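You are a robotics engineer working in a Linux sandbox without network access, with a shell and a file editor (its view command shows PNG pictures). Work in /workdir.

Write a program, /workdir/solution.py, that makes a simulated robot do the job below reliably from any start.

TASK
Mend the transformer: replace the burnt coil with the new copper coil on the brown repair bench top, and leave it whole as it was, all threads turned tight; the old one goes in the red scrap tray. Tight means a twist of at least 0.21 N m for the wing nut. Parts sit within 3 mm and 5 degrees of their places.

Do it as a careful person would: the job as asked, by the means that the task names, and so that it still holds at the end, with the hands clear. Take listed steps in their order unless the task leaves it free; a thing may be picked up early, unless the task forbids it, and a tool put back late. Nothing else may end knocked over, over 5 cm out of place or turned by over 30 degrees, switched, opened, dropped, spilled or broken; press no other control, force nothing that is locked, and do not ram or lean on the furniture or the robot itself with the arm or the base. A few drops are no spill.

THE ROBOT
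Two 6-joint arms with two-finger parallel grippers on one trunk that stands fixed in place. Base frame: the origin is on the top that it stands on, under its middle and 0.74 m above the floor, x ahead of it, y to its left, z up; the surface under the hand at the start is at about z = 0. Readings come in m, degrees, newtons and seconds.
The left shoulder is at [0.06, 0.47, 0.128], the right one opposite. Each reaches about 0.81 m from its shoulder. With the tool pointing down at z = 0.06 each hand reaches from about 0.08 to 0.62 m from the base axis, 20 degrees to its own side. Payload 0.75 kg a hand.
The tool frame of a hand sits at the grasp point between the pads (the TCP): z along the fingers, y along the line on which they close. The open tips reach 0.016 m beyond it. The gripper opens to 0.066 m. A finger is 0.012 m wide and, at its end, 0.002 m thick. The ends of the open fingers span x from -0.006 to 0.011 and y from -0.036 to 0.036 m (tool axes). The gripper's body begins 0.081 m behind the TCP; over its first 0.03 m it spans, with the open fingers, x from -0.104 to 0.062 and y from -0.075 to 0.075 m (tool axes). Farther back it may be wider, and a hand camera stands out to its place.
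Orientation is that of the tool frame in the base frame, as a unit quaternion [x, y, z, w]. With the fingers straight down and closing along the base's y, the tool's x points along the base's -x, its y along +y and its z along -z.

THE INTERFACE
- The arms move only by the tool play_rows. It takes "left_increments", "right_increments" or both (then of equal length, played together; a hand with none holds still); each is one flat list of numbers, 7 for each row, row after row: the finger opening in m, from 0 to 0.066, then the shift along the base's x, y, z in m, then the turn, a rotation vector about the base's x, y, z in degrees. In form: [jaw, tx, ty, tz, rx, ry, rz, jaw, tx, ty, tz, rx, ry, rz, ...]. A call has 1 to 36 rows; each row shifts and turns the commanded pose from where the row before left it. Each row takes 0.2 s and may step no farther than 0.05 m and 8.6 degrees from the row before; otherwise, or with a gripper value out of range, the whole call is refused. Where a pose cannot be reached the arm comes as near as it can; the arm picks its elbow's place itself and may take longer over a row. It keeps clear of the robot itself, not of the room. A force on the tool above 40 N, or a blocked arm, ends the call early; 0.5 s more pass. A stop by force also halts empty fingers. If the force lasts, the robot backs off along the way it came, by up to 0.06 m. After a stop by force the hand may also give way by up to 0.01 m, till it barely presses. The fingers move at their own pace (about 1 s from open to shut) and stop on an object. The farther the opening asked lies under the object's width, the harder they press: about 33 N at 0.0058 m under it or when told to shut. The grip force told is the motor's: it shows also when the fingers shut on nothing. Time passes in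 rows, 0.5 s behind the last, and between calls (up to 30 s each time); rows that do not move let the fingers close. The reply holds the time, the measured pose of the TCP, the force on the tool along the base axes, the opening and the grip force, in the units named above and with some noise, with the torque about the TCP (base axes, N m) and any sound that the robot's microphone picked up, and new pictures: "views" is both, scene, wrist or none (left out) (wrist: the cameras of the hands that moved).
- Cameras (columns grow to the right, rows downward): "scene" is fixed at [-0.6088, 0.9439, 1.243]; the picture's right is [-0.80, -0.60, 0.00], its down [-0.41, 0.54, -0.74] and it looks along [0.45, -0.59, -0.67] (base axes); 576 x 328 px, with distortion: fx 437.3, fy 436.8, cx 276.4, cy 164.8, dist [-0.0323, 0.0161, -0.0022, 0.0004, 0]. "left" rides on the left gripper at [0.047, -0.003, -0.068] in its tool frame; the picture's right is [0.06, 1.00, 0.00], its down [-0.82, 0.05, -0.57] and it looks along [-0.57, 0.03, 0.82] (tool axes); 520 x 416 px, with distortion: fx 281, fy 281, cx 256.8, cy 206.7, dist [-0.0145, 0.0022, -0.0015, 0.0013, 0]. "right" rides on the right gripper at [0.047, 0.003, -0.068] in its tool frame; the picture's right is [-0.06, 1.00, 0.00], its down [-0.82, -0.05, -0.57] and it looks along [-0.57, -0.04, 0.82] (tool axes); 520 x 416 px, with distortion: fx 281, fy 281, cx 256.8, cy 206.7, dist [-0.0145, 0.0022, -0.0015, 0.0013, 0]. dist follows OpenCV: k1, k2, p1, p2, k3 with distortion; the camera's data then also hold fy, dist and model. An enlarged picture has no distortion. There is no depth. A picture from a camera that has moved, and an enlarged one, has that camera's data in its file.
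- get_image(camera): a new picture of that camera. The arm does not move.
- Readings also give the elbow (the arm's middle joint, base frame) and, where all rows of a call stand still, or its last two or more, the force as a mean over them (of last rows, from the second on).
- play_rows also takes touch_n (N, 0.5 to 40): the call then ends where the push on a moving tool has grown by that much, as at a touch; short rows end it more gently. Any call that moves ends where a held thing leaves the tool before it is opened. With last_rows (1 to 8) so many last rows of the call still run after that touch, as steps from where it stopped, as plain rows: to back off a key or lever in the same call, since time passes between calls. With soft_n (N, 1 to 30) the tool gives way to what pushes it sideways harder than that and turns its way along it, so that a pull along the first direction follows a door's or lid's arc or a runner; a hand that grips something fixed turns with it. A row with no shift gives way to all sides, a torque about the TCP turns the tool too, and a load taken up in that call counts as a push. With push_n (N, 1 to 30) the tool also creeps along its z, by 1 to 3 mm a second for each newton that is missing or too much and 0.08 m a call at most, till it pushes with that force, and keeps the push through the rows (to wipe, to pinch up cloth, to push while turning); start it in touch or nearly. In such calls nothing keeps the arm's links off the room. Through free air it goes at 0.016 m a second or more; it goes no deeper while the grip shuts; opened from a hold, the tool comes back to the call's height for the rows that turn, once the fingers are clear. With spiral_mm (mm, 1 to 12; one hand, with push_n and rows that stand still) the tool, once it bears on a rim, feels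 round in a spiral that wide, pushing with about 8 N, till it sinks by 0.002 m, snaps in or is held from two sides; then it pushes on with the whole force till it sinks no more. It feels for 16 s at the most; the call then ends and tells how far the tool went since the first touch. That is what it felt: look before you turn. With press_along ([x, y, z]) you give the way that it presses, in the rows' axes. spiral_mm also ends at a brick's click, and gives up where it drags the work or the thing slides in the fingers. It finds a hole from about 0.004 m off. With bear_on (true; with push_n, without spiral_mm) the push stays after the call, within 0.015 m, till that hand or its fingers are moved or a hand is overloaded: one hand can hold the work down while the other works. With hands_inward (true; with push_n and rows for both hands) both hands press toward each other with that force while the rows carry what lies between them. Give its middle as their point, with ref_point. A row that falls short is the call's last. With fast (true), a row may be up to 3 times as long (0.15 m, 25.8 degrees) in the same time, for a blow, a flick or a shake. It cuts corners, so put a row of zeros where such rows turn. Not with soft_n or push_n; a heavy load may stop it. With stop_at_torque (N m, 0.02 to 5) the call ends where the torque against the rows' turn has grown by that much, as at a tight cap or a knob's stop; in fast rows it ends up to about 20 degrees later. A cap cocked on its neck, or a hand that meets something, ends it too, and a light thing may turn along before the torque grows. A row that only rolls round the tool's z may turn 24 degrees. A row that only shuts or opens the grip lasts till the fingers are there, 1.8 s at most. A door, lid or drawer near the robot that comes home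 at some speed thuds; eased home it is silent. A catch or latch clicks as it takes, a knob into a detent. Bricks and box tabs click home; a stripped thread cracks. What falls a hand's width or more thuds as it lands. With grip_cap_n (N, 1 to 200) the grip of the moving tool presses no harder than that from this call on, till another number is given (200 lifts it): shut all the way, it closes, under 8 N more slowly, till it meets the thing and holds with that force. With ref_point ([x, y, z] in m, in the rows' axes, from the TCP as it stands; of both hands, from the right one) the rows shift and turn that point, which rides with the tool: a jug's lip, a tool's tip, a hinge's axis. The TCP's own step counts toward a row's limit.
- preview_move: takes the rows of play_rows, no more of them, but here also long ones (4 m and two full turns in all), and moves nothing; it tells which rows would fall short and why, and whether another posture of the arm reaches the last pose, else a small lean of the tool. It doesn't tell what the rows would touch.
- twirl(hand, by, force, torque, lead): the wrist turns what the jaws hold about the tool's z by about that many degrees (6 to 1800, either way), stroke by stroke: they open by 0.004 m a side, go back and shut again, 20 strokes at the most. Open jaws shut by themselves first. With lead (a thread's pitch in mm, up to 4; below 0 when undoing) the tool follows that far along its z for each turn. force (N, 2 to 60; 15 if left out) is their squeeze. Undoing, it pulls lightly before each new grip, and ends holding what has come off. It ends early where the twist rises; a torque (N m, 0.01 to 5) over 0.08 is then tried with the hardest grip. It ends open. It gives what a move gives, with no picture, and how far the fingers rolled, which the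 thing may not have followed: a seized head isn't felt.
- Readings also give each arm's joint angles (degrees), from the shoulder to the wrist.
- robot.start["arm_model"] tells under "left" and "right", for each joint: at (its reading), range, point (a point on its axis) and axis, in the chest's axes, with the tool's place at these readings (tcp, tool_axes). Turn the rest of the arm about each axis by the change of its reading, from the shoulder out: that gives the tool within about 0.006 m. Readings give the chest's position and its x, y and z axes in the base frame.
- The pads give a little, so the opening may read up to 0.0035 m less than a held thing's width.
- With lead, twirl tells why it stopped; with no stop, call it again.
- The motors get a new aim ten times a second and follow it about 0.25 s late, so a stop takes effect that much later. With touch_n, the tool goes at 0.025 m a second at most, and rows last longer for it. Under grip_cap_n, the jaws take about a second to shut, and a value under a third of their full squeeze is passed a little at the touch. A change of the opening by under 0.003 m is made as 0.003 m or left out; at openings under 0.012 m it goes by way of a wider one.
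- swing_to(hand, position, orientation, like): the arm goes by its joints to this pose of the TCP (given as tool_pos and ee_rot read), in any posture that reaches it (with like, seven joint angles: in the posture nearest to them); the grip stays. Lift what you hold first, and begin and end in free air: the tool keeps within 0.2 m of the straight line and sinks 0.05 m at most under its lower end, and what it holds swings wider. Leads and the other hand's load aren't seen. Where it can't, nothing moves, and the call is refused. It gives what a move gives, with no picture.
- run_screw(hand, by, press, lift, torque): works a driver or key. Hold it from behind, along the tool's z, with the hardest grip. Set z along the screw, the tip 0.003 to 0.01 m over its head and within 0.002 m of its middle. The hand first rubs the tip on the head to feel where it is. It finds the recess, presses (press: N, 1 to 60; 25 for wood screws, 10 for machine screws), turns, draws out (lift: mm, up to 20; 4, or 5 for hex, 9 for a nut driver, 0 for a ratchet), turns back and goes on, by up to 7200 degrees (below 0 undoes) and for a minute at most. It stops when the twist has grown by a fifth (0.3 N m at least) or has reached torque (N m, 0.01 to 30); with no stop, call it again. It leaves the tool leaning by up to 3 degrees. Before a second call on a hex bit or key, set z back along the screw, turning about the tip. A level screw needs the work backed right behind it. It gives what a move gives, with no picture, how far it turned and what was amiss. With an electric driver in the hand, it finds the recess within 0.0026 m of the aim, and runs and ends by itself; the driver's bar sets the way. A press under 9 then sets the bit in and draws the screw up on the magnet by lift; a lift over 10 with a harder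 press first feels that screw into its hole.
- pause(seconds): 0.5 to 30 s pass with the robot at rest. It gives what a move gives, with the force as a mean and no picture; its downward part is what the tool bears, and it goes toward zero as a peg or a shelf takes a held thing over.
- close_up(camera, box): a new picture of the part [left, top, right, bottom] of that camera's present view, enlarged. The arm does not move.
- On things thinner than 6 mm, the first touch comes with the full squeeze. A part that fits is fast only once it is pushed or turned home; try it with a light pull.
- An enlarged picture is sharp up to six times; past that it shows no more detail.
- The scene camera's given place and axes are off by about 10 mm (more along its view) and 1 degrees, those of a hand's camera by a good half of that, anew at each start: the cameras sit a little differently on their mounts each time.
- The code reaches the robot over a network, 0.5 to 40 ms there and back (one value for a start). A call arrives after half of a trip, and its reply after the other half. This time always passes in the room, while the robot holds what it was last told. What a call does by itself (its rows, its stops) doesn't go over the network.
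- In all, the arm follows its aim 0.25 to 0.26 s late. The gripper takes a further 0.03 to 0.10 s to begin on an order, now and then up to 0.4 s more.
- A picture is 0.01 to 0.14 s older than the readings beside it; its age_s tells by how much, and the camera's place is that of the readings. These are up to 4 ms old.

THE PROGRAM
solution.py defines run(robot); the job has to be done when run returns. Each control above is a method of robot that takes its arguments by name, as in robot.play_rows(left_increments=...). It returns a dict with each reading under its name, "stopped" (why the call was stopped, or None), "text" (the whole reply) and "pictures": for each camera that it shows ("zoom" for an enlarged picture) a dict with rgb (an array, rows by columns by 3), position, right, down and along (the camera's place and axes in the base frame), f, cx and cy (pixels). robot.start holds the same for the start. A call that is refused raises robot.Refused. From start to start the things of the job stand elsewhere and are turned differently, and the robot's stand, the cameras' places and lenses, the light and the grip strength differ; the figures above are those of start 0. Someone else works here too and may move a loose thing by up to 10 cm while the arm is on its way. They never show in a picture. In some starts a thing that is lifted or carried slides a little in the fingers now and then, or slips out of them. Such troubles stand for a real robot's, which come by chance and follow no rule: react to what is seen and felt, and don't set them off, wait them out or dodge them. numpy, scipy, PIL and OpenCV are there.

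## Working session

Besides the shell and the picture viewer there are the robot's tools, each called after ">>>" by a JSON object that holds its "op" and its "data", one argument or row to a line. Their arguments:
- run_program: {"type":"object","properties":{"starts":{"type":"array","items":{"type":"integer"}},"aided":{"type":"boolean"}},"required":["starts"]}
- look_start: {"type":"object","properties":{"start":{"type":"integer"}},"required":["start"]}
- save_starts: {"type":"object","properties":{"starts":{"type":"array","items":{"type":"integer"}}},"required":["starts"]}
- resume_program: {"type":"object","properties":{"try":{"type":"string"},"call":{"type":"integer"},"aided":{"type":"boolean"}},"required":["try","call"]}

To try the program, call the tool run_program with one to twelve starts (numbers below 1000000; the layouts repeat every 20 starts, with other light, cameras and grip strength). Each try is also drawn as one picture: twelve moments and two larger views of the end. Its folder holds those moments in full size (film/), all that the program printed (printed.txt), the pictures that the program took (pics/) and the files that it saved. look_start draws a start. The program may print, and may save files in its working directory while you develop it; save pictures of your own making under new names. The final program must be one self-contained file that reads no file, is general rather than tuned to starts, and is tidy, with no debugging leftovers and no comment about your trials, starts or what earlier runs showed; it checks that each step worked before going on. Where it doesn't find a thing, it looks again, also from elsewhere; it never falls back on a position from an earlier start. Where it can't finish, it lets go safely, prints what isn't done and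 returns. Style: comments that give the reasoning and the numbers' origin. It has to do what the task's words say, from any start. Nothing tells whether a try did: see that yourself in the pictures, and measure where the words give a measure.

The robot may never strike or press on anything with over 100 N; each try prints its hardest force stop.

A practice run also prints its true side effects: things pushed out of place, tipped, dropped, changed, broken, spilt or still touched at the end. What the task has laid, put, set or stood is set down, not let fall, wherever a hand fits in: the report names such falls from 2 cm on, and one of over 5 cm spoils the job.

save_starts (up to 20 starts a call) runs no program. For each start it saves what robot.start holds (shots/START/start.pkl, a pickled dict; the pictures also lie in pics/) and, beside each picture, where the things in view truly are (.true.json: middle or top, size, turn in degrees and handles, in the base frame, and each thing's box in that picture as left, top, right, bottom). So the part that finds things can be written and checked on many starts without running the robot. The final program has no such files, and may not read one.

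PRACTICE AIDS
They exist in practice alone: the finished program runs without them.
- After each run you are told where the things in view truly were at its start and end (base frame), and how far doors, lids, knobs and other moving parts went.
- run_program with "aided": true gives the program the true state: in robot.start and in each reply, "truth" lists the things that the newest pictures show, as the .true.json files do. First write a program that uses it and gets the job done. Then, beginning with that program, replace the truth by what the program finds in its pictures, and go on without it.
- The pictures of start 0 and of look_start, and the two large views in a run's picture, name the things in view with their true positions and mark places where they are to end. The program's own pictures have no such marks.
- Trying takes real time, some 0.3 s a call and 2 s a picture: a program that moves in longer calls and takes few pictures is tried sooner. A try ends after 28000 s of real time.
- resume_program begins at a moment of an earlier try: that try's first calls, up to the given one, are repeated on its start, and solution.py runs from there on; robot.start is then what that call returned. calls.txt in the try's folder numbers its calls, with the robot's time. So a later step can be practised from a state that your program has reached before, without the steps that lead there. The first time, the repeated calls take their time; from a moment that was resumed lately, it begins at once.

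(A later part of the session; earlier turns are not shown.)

```bash
cd /workdir; cat dev/p1_motion.py
```

```text
from contextlib import suppress
from functools import cached_property, lru_cache

import cv2
import numpy as np
from scipy import ndimage
from scipy.linalg import block_diag
from scipy.spatial import ConvexHull
from scipy.spatial.transform import Rotation as Rot

MM = 0.001
DEG = np.pi / 180
OPEN = 0.066
UP = np.array([0.0, 0.0, 1.0])
ROW_UNITS = np.array([1, 1, 1, DEG, DEG, DEG])
SHORT = 'out of reach'


class Failed(Exception):
    """A step could not be made to work."""


class Crooked(Exception):
    """A hand has its part, but not in a way that it can work with."""


class Missing(Exception):
    """A part is not where it was, or has slipped out of the hand."""


class Lost(Exception):
    """The transformer is not where it was."""


MISHAPS = Crooked, Missing, Lost
TROUBLES = Failed, *MISHAPS


# ---------------------------------------------------------------- poses

def rot(v):
    return cv2.Rodrigues(np.asarray(v, float).reshape(3))[0]


def rotvec(R):
    return Rot.from_matrix(R[:3, :3]).as_rotvec()


def pose(p=(0, 0, 0), R=None):
    T = np.eye(4)
    T[:3, 3] = p
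    if R is not None:
        T[:3, :3] = R[:3, :3]
    return T


def inv(T):
    return pose(-T[:3, :3].T @ T[:3, 3], T[:3, :3].T)


def apply(T, P):
    return np.asarray(P, float) @ T[:3, :3].T + T[:3, 3]


def rz(a):
    return rot([0, 0, a])


def yaw_of(T):
    return np.arctan2(T[1, 0], T[0, 0])


def heading_of(T):
    """Which way a tool's camera looks, told by the line on which the fingers close."""
    return np.arctan2(-T[0, 1], T[1, 1])


def tilt_of(T):
    """How far the z axis of a pose is from plumb, up or down."""
    return np.arccos(min(abs(T[2, 2]), 1))


def wrap(a, period=2 * np.pi):
    return (a + period / 2) % period - period / 2


def shifted(T, d):
    return pose(T[:3, 3] + d, T)


def level(T, z=0.0):
    """The pose T set upright at the height z."""
    return pose([*T[:2, 3], z], rz(yaw_of(T)))


def gap(A, B):
    """Shift and turn, along the base axes, that lead from pose A to pose B."""
    return np.r_[B[:3, 3] - A[:3, 3], rotvec(B[:3, :3] @ A[:3, :3].T)]


def moved(T, d):
    return pose(T[:3, 3] + d[:3], rot(d[3:]) @ T[:3, :3])


def down(p, heading):
    """Tool pointing down at p; its camera looks along the given heading."""
    return pose(p, rz(heading) @ np.diag([-1.0, 1.0, -1.0]))


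# ---------------------------------------------------------------- arms

class Arm:
    JOINTS = [0, 1, 3, 4, 5, 6]
    EDGES = np.array([[-0.15, -0.4, -0.8, -0.2, -0.25, -0.22], [0.15, 0.15, 0.1, 0.2, 0.25, 0.22]]) * DEG
    STIFFNESS = np.array([80.0, 80.0, 80.0, 11.0, 11.0, 11.0])

    def __init__(self, cell, side):
        self.cell, self.side = cell, side
        start = cell.robot.start
        model = start['arm_model'][side]
        chest = np.array(start['chest position'])
        self.q_at = np.radians(model['at'])[self.JOINTS]
        self.limits = np.radians(model['range'])[self.JOINTS]
        self.points = np.array(model['point'])[self.JOINTS] + chest
        axes = np.array(model['axis'])[self.JOINTS]
        self.axes = axes / np.linalg.norm(axes, axis=1)[:, None]
        self.tool_at = pose(np.array(model['tcp']) + chest,
                            Rot.from_matrix(np.array(model['tool_axes']).T).as_matrix())
        self.shoulder = self.points[1]
        self.jaw, self.weight = OPEN, 0.0
        self.read(start)
        self.command, self.learned = self.T, np.zeros((2, 6))

    def chain(self, q):
        """Tool pose and Jacobian at the joint angles q."""
        T = np.eye(4)
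        points, axes = np.empty((6, 3)), np.empty((6, 3))
        for j in range(6):
            points[j], axes[j] = apply(T, self.points[j]), T[:3, :3] @ self.axes[j]
            R = rot(self.axes[j] * (q[j] - self.q_at[j]))
            T = T @ pose(self.points[j] - R @ self.points[j], R)
        T = T @ self.tool_at
        return T, np.vstack([np.cross(axes, T[:3, 3] - points).T, axes.T])

    def fk(self, q):
        return self.chain(q)[0]

    def ik(self, T, q):
        q = q.copy()
        for _ in range(40):
            now, J = self.chain(q)
            e = gap(now, T)
            if np.abs(e).max() < 1e-6:
                break
            step = np.linalg.solve(J.T @ J + 1e-5 * np.eye(6), J.T @ e)
            q += step * min(1.0, 0.3 / np.abs(step).max())
        return q

    def read(self, reply):
        s = self.side
        q = np.radians(reply[s + '_joint angles'])[self.JOINTS]
        told = pose(reply[s + '_tool_pos'], Rot.from_quat(reply[s + '_ee_rot']).as_matrix())
        T, J = self.chain(q)
        w = np.r_[[1 / (0.1 * MM)] * 3, [1 / (0.12 * DEG)] * 3]
        A = np.vstack([J * w[:, None], np.eye(6) / (0.1 * DEG)])
        self.q = q + np.linalg.lstsq(A, np.r_[gap(T, told) * w, np.zeros(6)], rcond=None)[0]
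        self.T = self.fk(self.q)
        self.force = np.array(reply.get(s + '_mean force', reply[s + '_wrist_force']))
        self.torque = np.array(reply[s + '_torque'])
        self.width = reply[s + '_grip_width']
        self.squeeze = reply[s + '_gripper_force']

    def rows(self, rows, **options):
        """Play rows of (opening, shift, turn in radians) and keep track of the commanded pose."""
        flat, wanted, command = [], self.command, self.command
        for row in rows:
            # Steps count in tenths of a millimetre; what is rounded off one is made up in the next.
            wanted = moved(wanted, row[1:])
            step = (gap(command, wanted) / ROW_UNITS).round(4)
            command = moved(command, step * ROW_UNITS)
            flat += [float(row[0]), *step.tolist()]
        reply = self.cell.call('play_rows', **{self.side + '_increments': flat}, **options)
        self.jaw, self.command = rows[-1][0], command
        # A row that falls short ends the call too, though that does not count as a stop.
        stopped = reply['stopped'] or (SHORT if SHORT in reply['text'] else None)
        if stopped:
            note(self.cell, 'ENDED', stopped)  #dev
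            self.sync()
        return stopped

    def sync(self):
        """Rows only shift the commanded pose. A swing to where the arm is sets it outright."""
        T = self.led(self.q, 0)
        try:
            self.cell.call('swing_to', hand=self.side, position=T[:3, 3].tolist(),
                           orientation=Rot.from_matrix(T[:3, :3]).as_quat().tolist(),
                           like=np.insert(np.degrees(self.q), 2, 0).tolist())
        except self.cell.robot.Refused:
            T = self.T
        self.command = T

    def polar(self, T):
        """Azimuth and distance from the shoulder, and the wrist's twist away from that azimuth."""
        dx, dy = T[:2, 3] - self.shoulder[:2]
        azimuth = np.arctan2(dy, dx)
        return azimuth, np.hypot(dx, dy), wrap(heading_of(T) - azimuth)

    def inward(self, T):
        """The level direction from T toward the shoulder."""
        return (self.shoulder - T[:3, 3]) * [1, 1, 0] / self.polar(T)[1]

    def stretch(self, T):
        """Distance from the shoulder to the wrist."""
        return np.linalg.norm(apply(T @ inv(self.tool_at), self.points[4]) - self.shoulder)

    def led(self, q, way):
        """The pose to command so that the joints go to q (way: -1 or 1) or stay there (way: 0)."""
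        T, J = self.chain(q)
        low, high = self.EDGES + self.learned
        low[1] -= 3.9 * DEG * self.polar(T)[1]
        return self.fk(q + (low + high) / 2 + way * (high - low) / 2 + self.weight * J[2] / self.STIFFNESS)

    def aim(self, poses, **options):
        """Command these poses in turn, within the limits for a row (0.05 m, 8.6 degrees)."""
        rows = []
        for a, b in zip([self.command] + poses, poses):
            d = gap(a, b)
            n = 1 + int(max(np.linalg.norm(d[:3]) / 0.049, np.linalg.norm(d[3:]) / (8.5 * DEG)))
            rows += [np.r_[self.jaw, d / n]] * n
        for k in range(0, len(rows), 36):
            stopped = self.rows(rows[k:k + 36], **options)
            if stopped:
                return stopped
        return None

    def roll_rows(self, angle, step, jaw):
        """Rows that turn the last joint alone; a positive angle is counter-clockwise from above."""
        n = 1 + int(abs(angle) / step)
        return [np.r_[jaw, 0, 0, 0, -self.command[:3, 2] * angle / n]] * n

    def track(self, path, **options):
        """Lead the joints through path, one band ahead of them, and leave the aim where they end."""
        poses, way, last = [], np.zeros(6), self.q
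        for q in path:
            way = np.clip(way + (q - last) / (0.15 * DEG), -1, 1)
            poses.append(self.led(q, way))
            last = q
        return self.aim(poses + [poses[-1], poses[-1], self.led(last, 0)], **options)

    def go(self, *stations, step=0.025, **options):
        """Straight lines through the given readings."""
        path, T = [self.q], self.T
        for station in stations:
            d = gap(T, station)
            n = int(max(1, np.ceil(np.linalg.norm(d[:3]) / step), np.ceil(np.linalg.norm(d[3:]) / (6 * DEG))))
            for k in range(1, n + 1):
                path.append(self.ik(moved(T, d * k / n), path[-1]))
            T = station
        return self.track(path[1:], **options)

    def dip(self, depth, rows=1, **options):
        """Down (or up) by the shoulder alone. Returns how far the tool went."""
        start = self.T[2, 3]
        turn = np.eye(6)[1] * -depth / self.chain(self.q)[1][2, 1]
        self.track([self.q + turn * (k + 1) / rows for k in range(rows)], **options)
        return start - self.T[2, 3]

    def relax(self):
        return self.aim([self.led(self.q, 0)])

    def settle(self, T, tol=0.3 * MM, tol_z=1.5 * MM, tilt=1 * DEG, yaw=1 * DEG, tries=16, point=(0, 0, 0)):
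        w = 1 / np.r_[tol, tol, tol_z, tilt, tilt, yaw]
        goal = T @ pose(point)
        for _ in range(tries):
            now, J = self.chain(self.q)
            e = gap(now @ pose(point), goal) * w
            if np.hypot(*e[:2]) < 1 and np.abs(e[2:]).max() < 1:
                break
            if np.linalg.norm(gap(now, T)[:3]) > 0.02:
                note(self.cell, 'ASTRAY', mmdeg(gap(now, T)))  #dev
                self.sync()
                return SHORT
            J[:3] += np.cross(J[3:].T, now[:3, :3] @ point).T
            A = J * w[:, None]
            best = None
            for mask in range(1, 64):
                use = [j for j in range(6) if mask >> j & 1]
                dq = np.zeros(6)
                dq[use] = np.linalg.lstsq(A[:, use], e, rcond=None)[0]
                risk = (0.08 * DEG + 0.15 * np.abs(dq[use])) * np.linalg.norm(A[:, use], axis=0)
                cost = np.sum((e - A @ dq) ** 2) + 0.3 * np.sum(risk ** 2)
                if best is None or cost < best[0]:
                    best = cost, dq
            dq = np.clip(best[1], -2 * DEG, 2 * DEG)
            way, before = np.sign(dq), self.q
            stopped = self.aim([self.led(before + dq, way)] * 3 + [self.led(before + dq, 0)])
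            if stopped:
                return stopped
            got = self.q - before
            lesson = 0.4 * (dq - got) + 0.03 * DEG * way * (got * way < 0.25 * np.abs(dq))
            most = np.array([0.6, 1.5, 1.2, 0.6, 1.0, 0.6]) * DEG
            self.learned = np.clip(0.97 * self.learned + lesson * [way <= 0, way >= 0], -most, most)
        return None
```

```bash
cd /workdir; cat dev/p2_vision.py dev/p3_parts.py dev/p3z_bench.py
```

```text
# ---------------------------------------------------------------- shapes

class Shape:
    """A rigid thing as convex solids (they hide what lies behind) and points on its edges."""

    def __init__(self):
        self.solids = []
        self.edges = np.zeros((0, 14))

    def line(self, a, b, n1, n2, smooth=False, spacing=0.5 * MM):
        a, b = np.asarray(a, float), np.asarray(b, float)
        length = np.linalg.norm(b - a)
        n = max(1, int(round(length / spacing)))
        at = a + np.outer((np.arange(n) + 0.5) / n, b - a)
        rest = np.r_[(b - a) / length, n1, n2, smooth, length / n]
        self.edges = np.vstack([self.edges, np.hstack([at, np.tile(rest, (n, 1))])])
        return self

    def prism(self, outline, z0, z1, T=np.eye(4), smooth=False, edges='tbs', taper=1.0):
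        """A convex outline (counter-clockwise, mm) drawn out from z0 to z1 (mm)."""
        low = np.c_[outline, np.full(len(outline), z0)] * MM
        high = np.c_[np.asarray(outline) * taper, np.full(len(outline), z1)] * MM
        sides = np.cross(np.roll(low, -1, 0) - low, high - low)
        sides /= np.linalg.norm(sides, axis=1)[:, None]
        up = np.array([0.0, 0.0, 1.0])
        part = Shape()
        for k in range(len(low)):
            nxt = (k + 1) % len(low)
            if 't' in edges:
                part.line(high[k], high[nxt], up, sides[k])
            if 'b' in edges:
                part.line(low[k], low[nxt], -up, sides[k])
            if 's' in edges:
                part.line(low[k], high[k], sides[k - 1], sides[k], smooth)
        normals = np.vstack([sides, up, -up])
        part.solids.append(np.c_[normals, np.sum(normals * np.vstack([low, high[0], low[0]]), 1)])
        return self.add(part, T)

    def box(self, x, y, z, **options):
        return self.prism([(x[0], y[0]), (x[1], y[0]), (x[1], y[1]), (x[0], y[1])], *z, **options)

    def round(self, radius, z0, z1, **options):
        a = np.arange(24) * np.pi / 12
        return self.prism(radius * np.c_[np.cos(a), np.sin(a)], z0, z1, smooth=True, **options)

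    def hull(self, points):
        planes = np.unique(ConvexHull(points).equations.round(7), axis=0)
        self.solids.append(planes * [1, 1, 1, -1])
        return self

    def add(self, other, T=np.eye(4), edges=True):
        R = T[:3, :3]
        for planes in other.solids:
            normals = planes[:, :3] @ R.T
            self.solids.append(np.c_[normals, planes[:, 3] + normals @ T[:3, 3]])
        if edges:
            e = other.edges
            self.edges = np.vstack([self.edges, np.hstack(
                [apply(T, e[:, :3]), e[:, 3:6] @ R.T, e[:, 6:9] @ R.T, e[:, 9:12] @ R.T, e[:, 12:]])])
        return self

    def only(self, chosen):
        """The same solids with some of the edges."""
        s = Shape().add(self)
        s.edges = s.edges[chosen]
        return s

    def hides(self, eye, P, grow=-0.15 * MM):
        """Which of the points P lie behind one of the solids, seen from eye."""
        hidden = np.zeros(len(P), bool)
        for planes in self.solids:
            outside = planes[:, :3] @ eye - planes[:, 3] - grow
            rate = (P - eye) @ planes[:, :3].T
            t = -outside / np.where(np.abs(rate) < 1e-12, 1e-12, rate)
            enter = np.where(rate < 0, t, 0).max(1)
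            leave = np.where(rate >= 0, t, 1).min(1)
            hidden |= np.maximum(enter, 0) < np.minimum(leave, 1)
        return hidden


# ---------------------------------------------------------------- pictures

def recent(method):
    """A property that is kept for the last few views only: such images take some megabytes each."""
    return property(lru_cache(5)(method))


class View:
    """A picture without distortion, and the pose T of its camera."""

    def __init__(self, picture):
        self.f, self.c = picture['f'], np.array([picture['cx'], picture['cy']])
        rgb = np.ascontiguousarray(picture['rgb'], np.uint8)
        if picture.get('dist') is not None:
            K = np.array([[self.f, 0, self.c[0]], [0, picture.get('fy', self.f), self.c[1]], [0, 0, 1]])
            square = np.array([[self.f, 0, self.c[0]], [0, self.f, self.c[1]], [0, 0, 1]])
            maps = cv2.initUndistortRectifyMap(K, np.array(picture['dist'], float), None, square,
                                               rgb.shape[1::-1], cv2.CV_32FC1)
            rgb = cv2.remap(rgb, *maps, cv2.INTER_CUBIC, borderMode=cv2.BORDER_REPLICATE)
        self.rgb = rgb
        self.size = np.array(rgb.shape[1::-1])
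        axes = np.array([picture['right'], picture['down'], picture['along']], float).T
        self.T = pose(picture['position'], Rot.from_matrix(axes).as_matrix())
        self.cover = Shape()
        self.brown = 0.21, 0.1

    def project(self, P):
        C = (np.asarray(P, float) - self.T[:3, 3]) @ self.T[:3, :3]
        return self.f * C[..., :2] / np.maximum(C[..., 2:], 1e-3) + self.c

    def inside(self, uv, margin=3):
        return np.all((uv > margin) & (uv < self.size - 1 - margin), -1)

    def on_level(self, uv, z):
        """Where the rays through these pixels meet the level z."""
        uv = np.asarray(uv, float)
        rays = np.concatenate([(uv - self.c) / self.f, np.ones(uv.shape[:-1] + (1,))], -1) @ self.T[:3, :3].T
        return self.T[:3, 3] + rays * ((z - self.T[2, 3]) / np.minimum(rays[..., 2:], -1e-3))

    def sample(self, image, P):
        """The values of an image of this view's size at the points P; zero outside it."""
        uv = self.project(P)
        inside = self.inside(uv, 0) & ((P - self.T[:3, 3]) @ self.T[:3, 2] > 0.02)
        pixel = np.where(inside[..., None], np.round(uv), 0).astype(int)
        return (image[pixel[..., 1], pixel[..., 0]].T * inside.T).T

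    @recent
    def vivid(self):
        """The picture for finding edges. Olive steel on brown wood differs in hue alone, so hue counts double."""
        smooth = cv2.GaussianBlur(self.rgb.astype(np.float32), (0, 0), 0.7)
        return np.maximum(2 * smooth - smooth.mean(2, keepdims=True), 0)

    @recent
    def colour(self):
        """Log ratios of red to green and of green to blue, which shade hardly alters, and log brightness."""
        r, g, b = np.log(cv2.GaussianBlur(self.rgb.astype(np.float32), (0, 0), 1.4) + 2).transpose(2, 0, 1)
        return np.dstack([r - g, g - b, g])

    @cached_property
    def regions(self):
        """Masks of the pixels that the hand leaves free, and of those that look at the robot's stand."""
        coarse = self.size // 4
        P = self.on_level(np.stack(np.meshgrid(*[4 * np.arange(n) + 1.5 for n in coarse]), -1).reshape(-1, 2), 0.0)
        free = ~self.cover.hides(self.T[:3, 3], P, grow=2 * MM)
        stand = free & (np.abs(P[:, 0] - 0.1) < 0.27) & (np.abs(P[:, 1]) < 0.5)
        return [cv2.resize(np.uint8(mask.reshape(coarse[::-1])), tuple(self.size), interpolation=cv2.INTER_NEAREST) > 0
                for mask in (free, stand)]

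    @cached_property
    def wood(self):
        """The colour of the bench in this picture."""
        redness, doubt = self.brown
        samples = self.colour[self.regions[1] & (np.abs(self.colour[..., 0] - redness) < doubt)]
        return np.median(samples, 0) if len(samples) > 2000 else np.array([redness, 0.27, 4.9])

    @cached_property
    def bare(self):
        """The pixels that show bare bench."""
        free, stand = self.regions
        off = self.colour - self.wood
        like = (np.abs(off[..., 0]) < 0.05) & (np.abs(off[..., 1]) < 0.12) & (np.abs(off[..., 2] + 0.1) < 0.5)
        labels = ndimage.label(ndimage.binary_opening(free & (cv2.medianBlur(np.uint8(like), 5) > 0), iterations=2))[0]
        return (labels > 0) & (np.bincount(labels[stand], minlength=labels.max() + 1)[labels] > 1000)

    def tint(self, P):
        """How the colour at the points P differs from the bench's."""
        return np.median(self.sample(self.colour - self.wood, P), 0)

    def cluttered(self, P):
        """Which of the points P show something else than the bench or the hand, and which show the bench."""
        return self.sample(self.regions[0] & ~self.bare, P), self.sample(self.bare, P)

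    def edge_cost(self, P, D, cut):
        """How far (0 to 1, at cut pixels) edge points P that run along D lie from the picture's edges."""
        uv, normal = self.normals(P, D)
        bins = np.round(np.arctan2(normal[..., 1], normal[..., 0]) * 12 / np.pi).astype(int) % 12
        pixel = np.clip(np.round(uv), 0, self.size - 1).astype(int)
        d = np.minimum(self.distance_maps[bins, pixel[..., 1], pixel[..., 0]] / (4 * cut), 1)
        return np.where(self.inside(uv, 0), d, 0.8)

    @recent
    def distance_maps(self):
        """For each of 12 directions, the distance (quarter pixels) to the nearest edge that runs that way."""
        image = np.log(cv2.GaussianBlur(self.vivid, (0, 0), 0.7) + 25)
        gx, gy = cv2.Sobel(image, -1, 1, 0) / 8, cv2.Sobel(image, -1, 0, 1) / 8
        pick = np.argmax(gx ** 2 + gy ** 2, 2)[..., None]
        gx, gy = (np.take_along_axis(g, pick, 2)[..., 0] for g in (gx, gy))
        edge = cv2.Canny((gx * 4000).astype(np.int16), (gy * 4000).astype(np.int16),
                         0.012 * 4000, 0.03 * 4000, L2gradient=True) > 0
        angle = np.arctan2(gy, gx)
        others = (np.uint8(~edge | (np.abs(wrap(angle - k * np.pi / 12, np.pi)) > 14 * DEG)) for k in range(12))
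        return np.array([np.uint8(4 * np.minimum(cv2.distanceTransform(other, cv2.DIST_L2, 3), 63) + 0.5) for other in others])

    def outline(self, shape, T, most=500, whole=False):
        """Points on the edges of the shape at T that this view shows, evenly spread."""
        e = shape.edges
        eye = apply(inv(T), self.T[:3, 3])
        ray = eye - e[:, :3]
        ray /= np.linalg.norm(ray, axis=1)[:, None]
        face1, face2 = np.sum(ray * e[:, 6:9], 1) > 0, np.sum(ray * e[:, 9:12], 1) > 0
        e = e[np.where(e[:, 12] > 0, face1 != face2, face1 | face2)]
        P = apply(T, e[:, :3])
        uv = self.project(P)
        keep = (whole | self.inside(uv)) & ((P - self.T[:3, 3]) @ self.T[:3, 2] > 0.02)
        pixels = np.linalg.norm(self.project(P + e[:, 3:6] @ T[:3, :3].T * e[:, 13:]) - uv, axis=1) * keep
        step = max(2.5, pixels.sum() / (2 * most))
        e = e[np.diff(np.floor(np.r_[0, np.cumsum(pixels)] / step)) > 0]
        e = e[~shape.hides(eye, e[:, :3])]
        if not whole:
            e = e[~self.cover.hides(self.T[:3, 3], apply(T, e[:, :3]), grow=0.3 * MM)]
        return e[:, :3], e[:, 3:6]

    def normals(self, P, D):
        uv = self.project(P)
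        along = self.project(P + 0.1 * MM * D) - uv
        along /= np.linalg.norm(along, axis=-1, keepdims=True) + 1e-12
        return uv, np.stack([-along[..., 1], along[..., 0]], -1)

    def steps_across(self, uv, normal, reach):
        """The strongest colour steps across each edge point: offsets (pixels) and merits (0 to 1)."""
        s = np.arange(-reach - 2, reach + 3, dtype=np.float32)
        along = np.c_[normal[:, 1], -normal[:, 0]]
        profile = 0
        for t in (-1.5, 0, 1.5):
            at = ((uv + t * along)[:, None] + s[None, :, None] * normal[:, None]).astype(np.float32)
            profile = profile + cv2.remap(self.vivid, at[..., 0], at[..., 1], cv2.INTER_LINEAR,
                                          borderMode=cv2.BORDER_REPLICATE) / 3
        slope = np.linalg.norm(profile[:, 2:] - profile[:, :-2], axis=2) / 2
        left, mid, right = slope[:, :-2], slope[:, 1:-1], slope[:, 2:]
        contrast = mid / (profile[:, 2:-2].mean(2) + 40)
        merit = np.where((mid > left) & (mid >= right), contrast ** 2 / (contrast ** 2 + 0.05 ** 2), 0)
        offset = s[2:-2] + 0.5 * (left - right) / np.minimum(left - 2 * mid + right, -1e-6)
        top = np.argsort(-merit, 1)[:, :4]
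        merit = np.take_along_axis(merit, top, 1)
        return np.where(merit > 0, np.take_along_axis(offset, top, 1), 0), merit


class Fit:
    """The pose of a shape that best lays its edges on those of some views.

    The pose is the guess, shifted and turned about the pivot; spread gives the doubt about
    these six numbers (base axes), as standard deviations or as a covariance.
    """

    def __init__(self, shape, views, guess, spread, pivot=None):
        self.shape, self.views, self.guess = shape, views, guess
        self.pivot = guess[:3, 3] if pivot is None else np.asarray(pivot, float)
        spread = np.asarray(spread, float)
        self.prior = np.diag(spread ** 2) if spread.ndim == 1 else spread
        self.weight = np.linalg.inv(self.prior)
        self.x = np.zeros(6)
        self.cov, self.match, self.count = self.prior, 0.0, 0

    def at(self, x):
        R = rot(x[3:])
        return pose(self.pivot + x[:3] - R @ self.pivot, R) @ self.guess

    @property
    def T(self):
        return self.at(self.x)

    def search(self, number=1500, keep=3):
        """A swarm of poses, drawn from the doubt and bred toward the picture's edges."""
        rng = np.random.default_rng(0)
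        root = np.linalg.cholesky(self.prior)
        sets = []
        for view in self.views:
            P, D = view.outline(self.shape, self.guess, most=220 // len(self.views))
            if len(P) > 5:
                P, D = apply(self.guess, P), D @ self.guess[:3, :3].T
                sets.append((view, P - self.pivot, D))
        if not sets:
            return self

        def cost(X, cut):
            R = Rot.from_rotvec(X[:, 3:]).as_matrix().transpose(0, 2, 1)
            total = [view.edge_cost(P @ R + (self.pivot + X[:, None, :3]), D @ R, cut) for view, P, D in sets]
            return np.hstack(total).mean(1) + 0.002 * np.sum(X @ self.weight * X, 1)

        X = np.vstack([np.zeros(6), rng.normal(size=(number, 6)) @ root.T])
        view, P, D = sets[0]
        blur = np.median(np.linalg.norm(view.project(P.mean(0) @ Rot.from_rotvec(X[:, 3:]).as_matrix().transpose(0, 2, 1)
                                                     + self.pivot + X[:, :3]) - view.project(P.mean(0) + self.pivot), axis=1))
        cut = max(0.35 * blur, 5.0)
        for _ in range(7):
            best = X[np.argsort(cost(X, cut))[:30]]
            mix = best[rng.integers(30, size=(3, number // 3))]
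            X = np.vstack([best, mix[0] + 0.5 * (mix[1] - mix[2]) * rng.uniform(0.2, 1.2, (number // 3, 1))
                           + 0.04 * rng.normal(size=(number // 3, 6)) @ root.T])
            cut = max(0.7 * cut, 3.0)
        results = []
        for x in X[np.argsort(cost(X, 3.0))[:keep * 8:8]]:
            self.x = x
            self.refine()
            results.append((self.match - 0.002 * self.x @ self.weight @ self.x, len(results),
                            self.x, self.cov, self.match, self.count))
        self.x, self.cov, self.match, self.count = max(results)[2:]
        return self

    def refine(self, widths=(3.0, 1.5, 0.9)):
        """Gauss-Newton on the edge offsets; each point leans to the steps near it."""
        for width in widths:
            rows, offsets, merits = [], [], []
            T = self.T
            for view in self.views:
                P, D = view.outline(self.shape, T)
                if len(P) == 0:
                    continue
                P = apply(T, P)
                uv, normal = view.normals(P, D @ T[:3, :3].T)
                offset, merit = view.steps_across(uv, normal, int(3 * width + 1))
                depth = (P - view.T[:3, 3]) @ view.T[:3, 2]
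                g = np.c_[normal * view.f, -np.sum(normal * (uv - view.c), 1)] / depth[:, None] @ view.T[:3, :3].T
                rows.append(np.c_[g, np.cross(P - self.pivot - self.x[:3], g)])
                offsets.append(offset)
                merits.append(merit)
            if not rows:
                self.match, self.count = 0.0, 0
                return self
            A, offset, merit = np.vstack(rows), np.vstack(offsets), np.vstack(merits)
            # Neighbouring points err alike, so all together count as some 60 at the most.
            worth = min(0.3, 60 / len(A)) / max(0.6, 0.6 * width) ** 2
            dx = np.zeros(6)
            for _ in range(8):
                like = merit * np.exp(-0.5 * ((offset - (A @ dx)[:, None]) / width) ** 2)
                share = like / (like.sum(1, keepdims=True) + 0.15)
                H = worth * (A.T * share.sum(1)) @ A + self.weight
                dx = np.linalg.solve(H, worth * A.T @ np.sum(share * offset, 1) - self.weight @ self.x)
            self.x = np.r_[self.x[:3] + dx[:3], rotvec(rot(dx[3:]) @ rot(self.x[3:]))]
            self.cov, self.count = np.linalg.inv(H), len(A)
            self.match = float(np.mean(np.max(
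                merit * np.exp(-0.5 * ((offset - (A @ dx)[:, None]) / 1.2) ** 2), 1)))
        return self


def evidence(shape, views, T, hidden=0.0):
    """How well the views show a shape's edges just where T has them."""
    fit = Fit(shape, views, T, np.full(6, 1e-5)).refine((1.0,))
    return fit.match if fit.count >= 8 else hidden


def hunt(shape, view, rest=np.eye(4), keep=4, around=None):
    """The likeliest poses of a shape that lies as rest has it, turned any way, in a circle (middle, radius)."""
    corners = apply(rest, shape.edges[:, :3])
    middle, reach = (corners.min(0) + corners.max(0)) / 2, np.ptp(corners[:, :2], axis=0).max() / 2
    # Steps of 4 pixels or 2 mm, along the bench and at the shape's ends as it turns.
    pixel = (view.T[2, 3] - middle[2]) / view.f
    step = max(4 * pixel, 2 * MM)
    # Farther out than the camera is high, things look too small and too slanted.
    centre, radius = around or (view.on_level(view.size * [0.5, 0.4], 0.0), 0.75 * view.T[2, 3])
    line = np.arange(-radius, radius, step)
    spots = np.stack(np.meshgrid(line, line, 0.0), -1).reshape(-1, 3)
    spots = spots[np.hypot(*spots.T[:2]) < radius] + [*centre[:2], 0]
    spots = spots[view.cluttered(spots + [0, 0, middle[2]])[0]]
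    # Within one patch the camera sees much the same edges of it.
    patch = np.unique(np.round(spots / (20 * step)), axis=0, return_inverse=True)[1].ravel()
    found = []
    for yaw in np.linspace(0, np.pi, 2 + int(np.pi * reach / step / 1.5), endpoint=False):
        turned = pose(R=rz(yaw)) @ pose([-middle[0], -middle[1], 0]) @ rest
        for k in np.unique(patch):
            here = spots[patch == k]
            P, D = view.outline(shape, shifted(turned, here.mean(0)), most=50, whole=True)
            if len(P) > 12:
                cost = view.edge_cost(apply(turned, P) + here[:, None], D @ turned[:3, :3].T, 1.25 * step / pixel).mean(1)
                found.append((cost.min(), shifted(turned, here[cost.argmin()])))
    best, inner = [], apply(inv(rest), middle)
    for _, T in sorted(found, key=lambda pair: pair[0]):
        if len(best) < keep and all(np.linalg.norm(apply(T, inner) - apply(S, inner)) > reach / 2
                                    or abs(wrap(yaw_of(T @ inv(S)), np.pi)) > 25 * DEG for S in best):
            best.append(T)
    return best


# ---------------------------------------------------------------- the parts (mm)

def at(x, y=0.0, z=0.0, turn=0.0):
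    return pose(np.array([x, y, z]) * MM, rz(turn))


HALF_TURN = at(0, turn=np.pi)
TIPS, PAD = 16 * MM, 3.8 * MM
CORNERS = (1, 1), (-1, 1), (-1, -1), (1, -1)
STUD_X, STUD_TOP, SLEEVE_TOP = 86, 114, 92
COIL_Z, LEG_TOP, BAR_Z, CHANNEL_Z, NUT_Z, THREAD_TOP = 26, 80, 80, 88, 99, 105


def rounded(x, y, radius):
    """The outline of a rectangle with these half sides and round corners."""
    return [(a * (x - radius) + radius * np.cos(t), b * (y - radius) + radius * np.sin(t))
            for k, (a, b) in enumerate(CORNERS) for t in (k + np.arange(5) / 4) * np.pi / 2]


def coil_shape():
    s = Shape().box((-23, 23), (-26, 26), (0, 2.5)).box((-23, 23), (-26, 26), (49.5, 52))
    s.prism(rounded(21.8, 24.8, 7.5), 2.5, 49.5, smooth=True, edges='s')
    for z, normal in ((0, -UP), (52, UP)):
        bore = [np.array([a * 11.5, b * 14.5, z]) * MM for a, b in CORNERS]
        for k in range(4):
            s.line(bore[k - 1], bore[k], normal, normal)
    for a, b in CORNERS:
        s.box((-2.5, 2.5), (-0.5, 0.5), (52, 59), T=at(13 * a, 23 * b), edges='ts')
    return s


def nut_shape():
    s = Shape().round(6.58, 0, 7.1)
    wing = [(5, 1.2), (11, 3.5), (16.3, 8.5), (16.4, 14), (14, 17), (10, 16), (5.5, 7.5)]
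    for turn in (-np.pi / 2, np.pi / 2):
        s.prism(np.array(wing) * 1.012, -1.5, 1.5, T=pose(R=rz(turn) @ rot([np.pi / 2, 0, 0])))
    return s


def channel_shape():
    s = Shape().box((-100, 100), (-17.5, 17.5), (8, 11), edges='ts')
    for y in ((15, 17.5), (-17.5, -15)):
        s.box((-100, 100), y, (0, 8), edges='bs')
    return s


def stud_shape():
    s = Shape().round(5, 4.5, SLEEVE_TOP).round(3, SLEEVE_TOP, STUD_TOP - 1.5, edges='s')
    return s.round(3, STUD_TOP - 1.5, STUD_TOP, taper=2 / 3, edges='ts')


def leg_shape():
    return Shape().box((-11, 11), (-14, 14), (COIL_Z, LEG_TOP), edges='ts')


def core_shape():
    s = Shape().box((-100, 100), (-42, 42), (0, 4.5)).box((-77, 77), (-14.5, 14.5), (4.5, COIL_Z), edges='')
    for y in ((14.5, 24.5), (-24.5, -14.5)):
        s.box((-80, 80), y, (4.5, COIL_Z))
    for end in (-1, 1):
        s.add(STUD, at(end * STUD_X))
    return s


def finger_shape(width):
    s = Shape()
    near, far, outer = (8.82, -0.1, 16), (-1.14, -0.16, 16), (8.82, 1.46, 16)
    for side in (-1, 1):
        def place(points):
            return (np.array(points, float) * MM + [0, width / 2, 0]) * [1, side, 1]
        for a, b in ((near, far), (outer, (14.32, 14.01, -12)), (far, (-19.97, 5.15, -35))):
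            s.line(*place([a, b]), (1, 0, 0), (0, 0, -1))
        s.hull(place([near, far, outer, (-1.14, 1.46, 16)]
                     + [(x, y, -45) for x in (-23.7, 20.8) for y in (6.2, 28.8)]))
        s.hull(place([(x, y, z) for x in (-20, 22) for y in (8, 70) for z in (-50, -24)]))
    return s


def grid(step, *ranges):
    """Points at most a step apart all over a box, which may be flat."""
    lines = [np.linspace(low, high, 1 + int(np.ceil((high - low) / step))) for low, high in ranges]
    return np.stack(np.meshgrid(*lines), -1).reshape(-1, 3)


@lru_cache(16)
def hand_points(width, step=24):
    """Points on the outside of a hand, in its tool frame: fingers, rail, camera, bracket and wrist."""
    half = width / 2 / MM
    fingers = [(x, side * (half + y), 16 - 61 * s) for s in np.linspace(0, 1, 2 + 60 // step)
               for x in (-1 - 23 * s, 9 + 12 * s) for y in (6 * s, 1 + 28 * s) for side in (-1, 1)]
    # What can meet small things is the underside; for tall ones the corners above it will do.
    below = [((-32, 32), (-75, 75), (-50, -50)), ((32, 62), (-18, 18), (-58, -58)),
             ((62, 62), (-18, 18), (-100, -58)), ((-104, -32), (-24, 24), (-81, -81))]
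    above = [((-32, 32), (-75, 75), (-130, -90)), ((-104, -104), (-24, 24), (-130, -130)), ((-35, 35), (-35, 35), (-200, -200))]
    return np.vstack([fingers] + [grid(step, *box) for box in below] + [grid(75, *box) for box in above]) * MM


COIL, NUT, CHANNEL, STUD, LEG = coil_shape(), nut_shape(), channel_shape(), stud_shape(), leg_shape()
PINS, END_FOR_END = COIL.only(COIL.edges[:, 2] > 53 * MM), pose(UP * 52 * MM, rot([np.pi, 0, 0]))
STUD_END = Shape().round(2, -0.1, 0, edges='t')
BAR = Shape().box((-80, 80), (-14, 14), (0, 16))
CORE = core_shape()
TRAY = Shape().prism(rounded(75, 60, 9), 0, 30, smooth=True).prism(rounded(72, 57, 6), 4, 30, edges='t')
FLANGE = np.array([(x, y, 52) for x in (-18, -6, 0, 6, 18) for y in (-22, 0, 22) if (abs(x) > 12) == (y == 0)]) * MM


# ---------------------------------------------------------------- room on the bench

class Bench:
    """What stands on the bench: columns of 1 cm cubes that no picture has shown to be empty."""

    STEP, CORNER = 0.01, np.array([-0.35, -0.55, 0.0])
    cubes = CORNER + STEP * np.stack(np.indices((90, 110, 28)), -1)

    def __init__(self):
        self.votes = np.zeros(self.cubes.shape[:3], np.int16)
        self.room = None

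    def carve(self, view):
        """A cube is empty if the bench shows through it; 3 pixels allow for the camera's error."""
        self.votes += view.sample(cv2.erode(np.uint8(view.bare), np.ones((7, 7))), self.cubes)
        self.room = None

    def forget(self, T, size):
        """Take a thing off the map whose shape and place are known better."""
        near = np.all(np.abs(apply(inv(T), self.cubes[:, :, 0])[..., :2]) < size[:2] / 2 + 0.02, -1)
        self.votes[near], self.room = 9, None

    def block(self, P, height):
        for i, j, _ in np.round((P - self.CORNER) / self.STEP).astype(int):
            self.votes[i:i + 1, j:j + 1, :int(height / self.STEP)] = 0
        self.room = None

    def clearance(self, P):
        if self.room is None:
            solid = np.cumprod(self.votes == 0, 2) > 0
            # Shaded floor can pass for bench in one picture, so it takes two to vouch for a place.
            solid[..., 0] |= self.votes[..., 0] < 2
            solid = np.pad(solid, ((0, 0), (0, 0), (0, 25)))
            # The robot's mast leans back from the origin over bench that looks bare.
            x, y, _ = self.cubes[:, :, 0].transpose(2, 0, 1)
            solid[(np.abs(x + 0.07) < 0.075) & (np.abs(y) < 0.025)] = True
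            # Beyond the map may stand a wall.
            solid[[0, -1]] = True
            self.room = (ndimage.distance_transform_edt(~solid) - 0.5 * ndimage.distance_transform_edt(solid)) * self.STEP
        return ndimage.map_coordinates(self.room, ((P - self.CORNER) / self.STEP).T, order=1, mode='nearest').T
```

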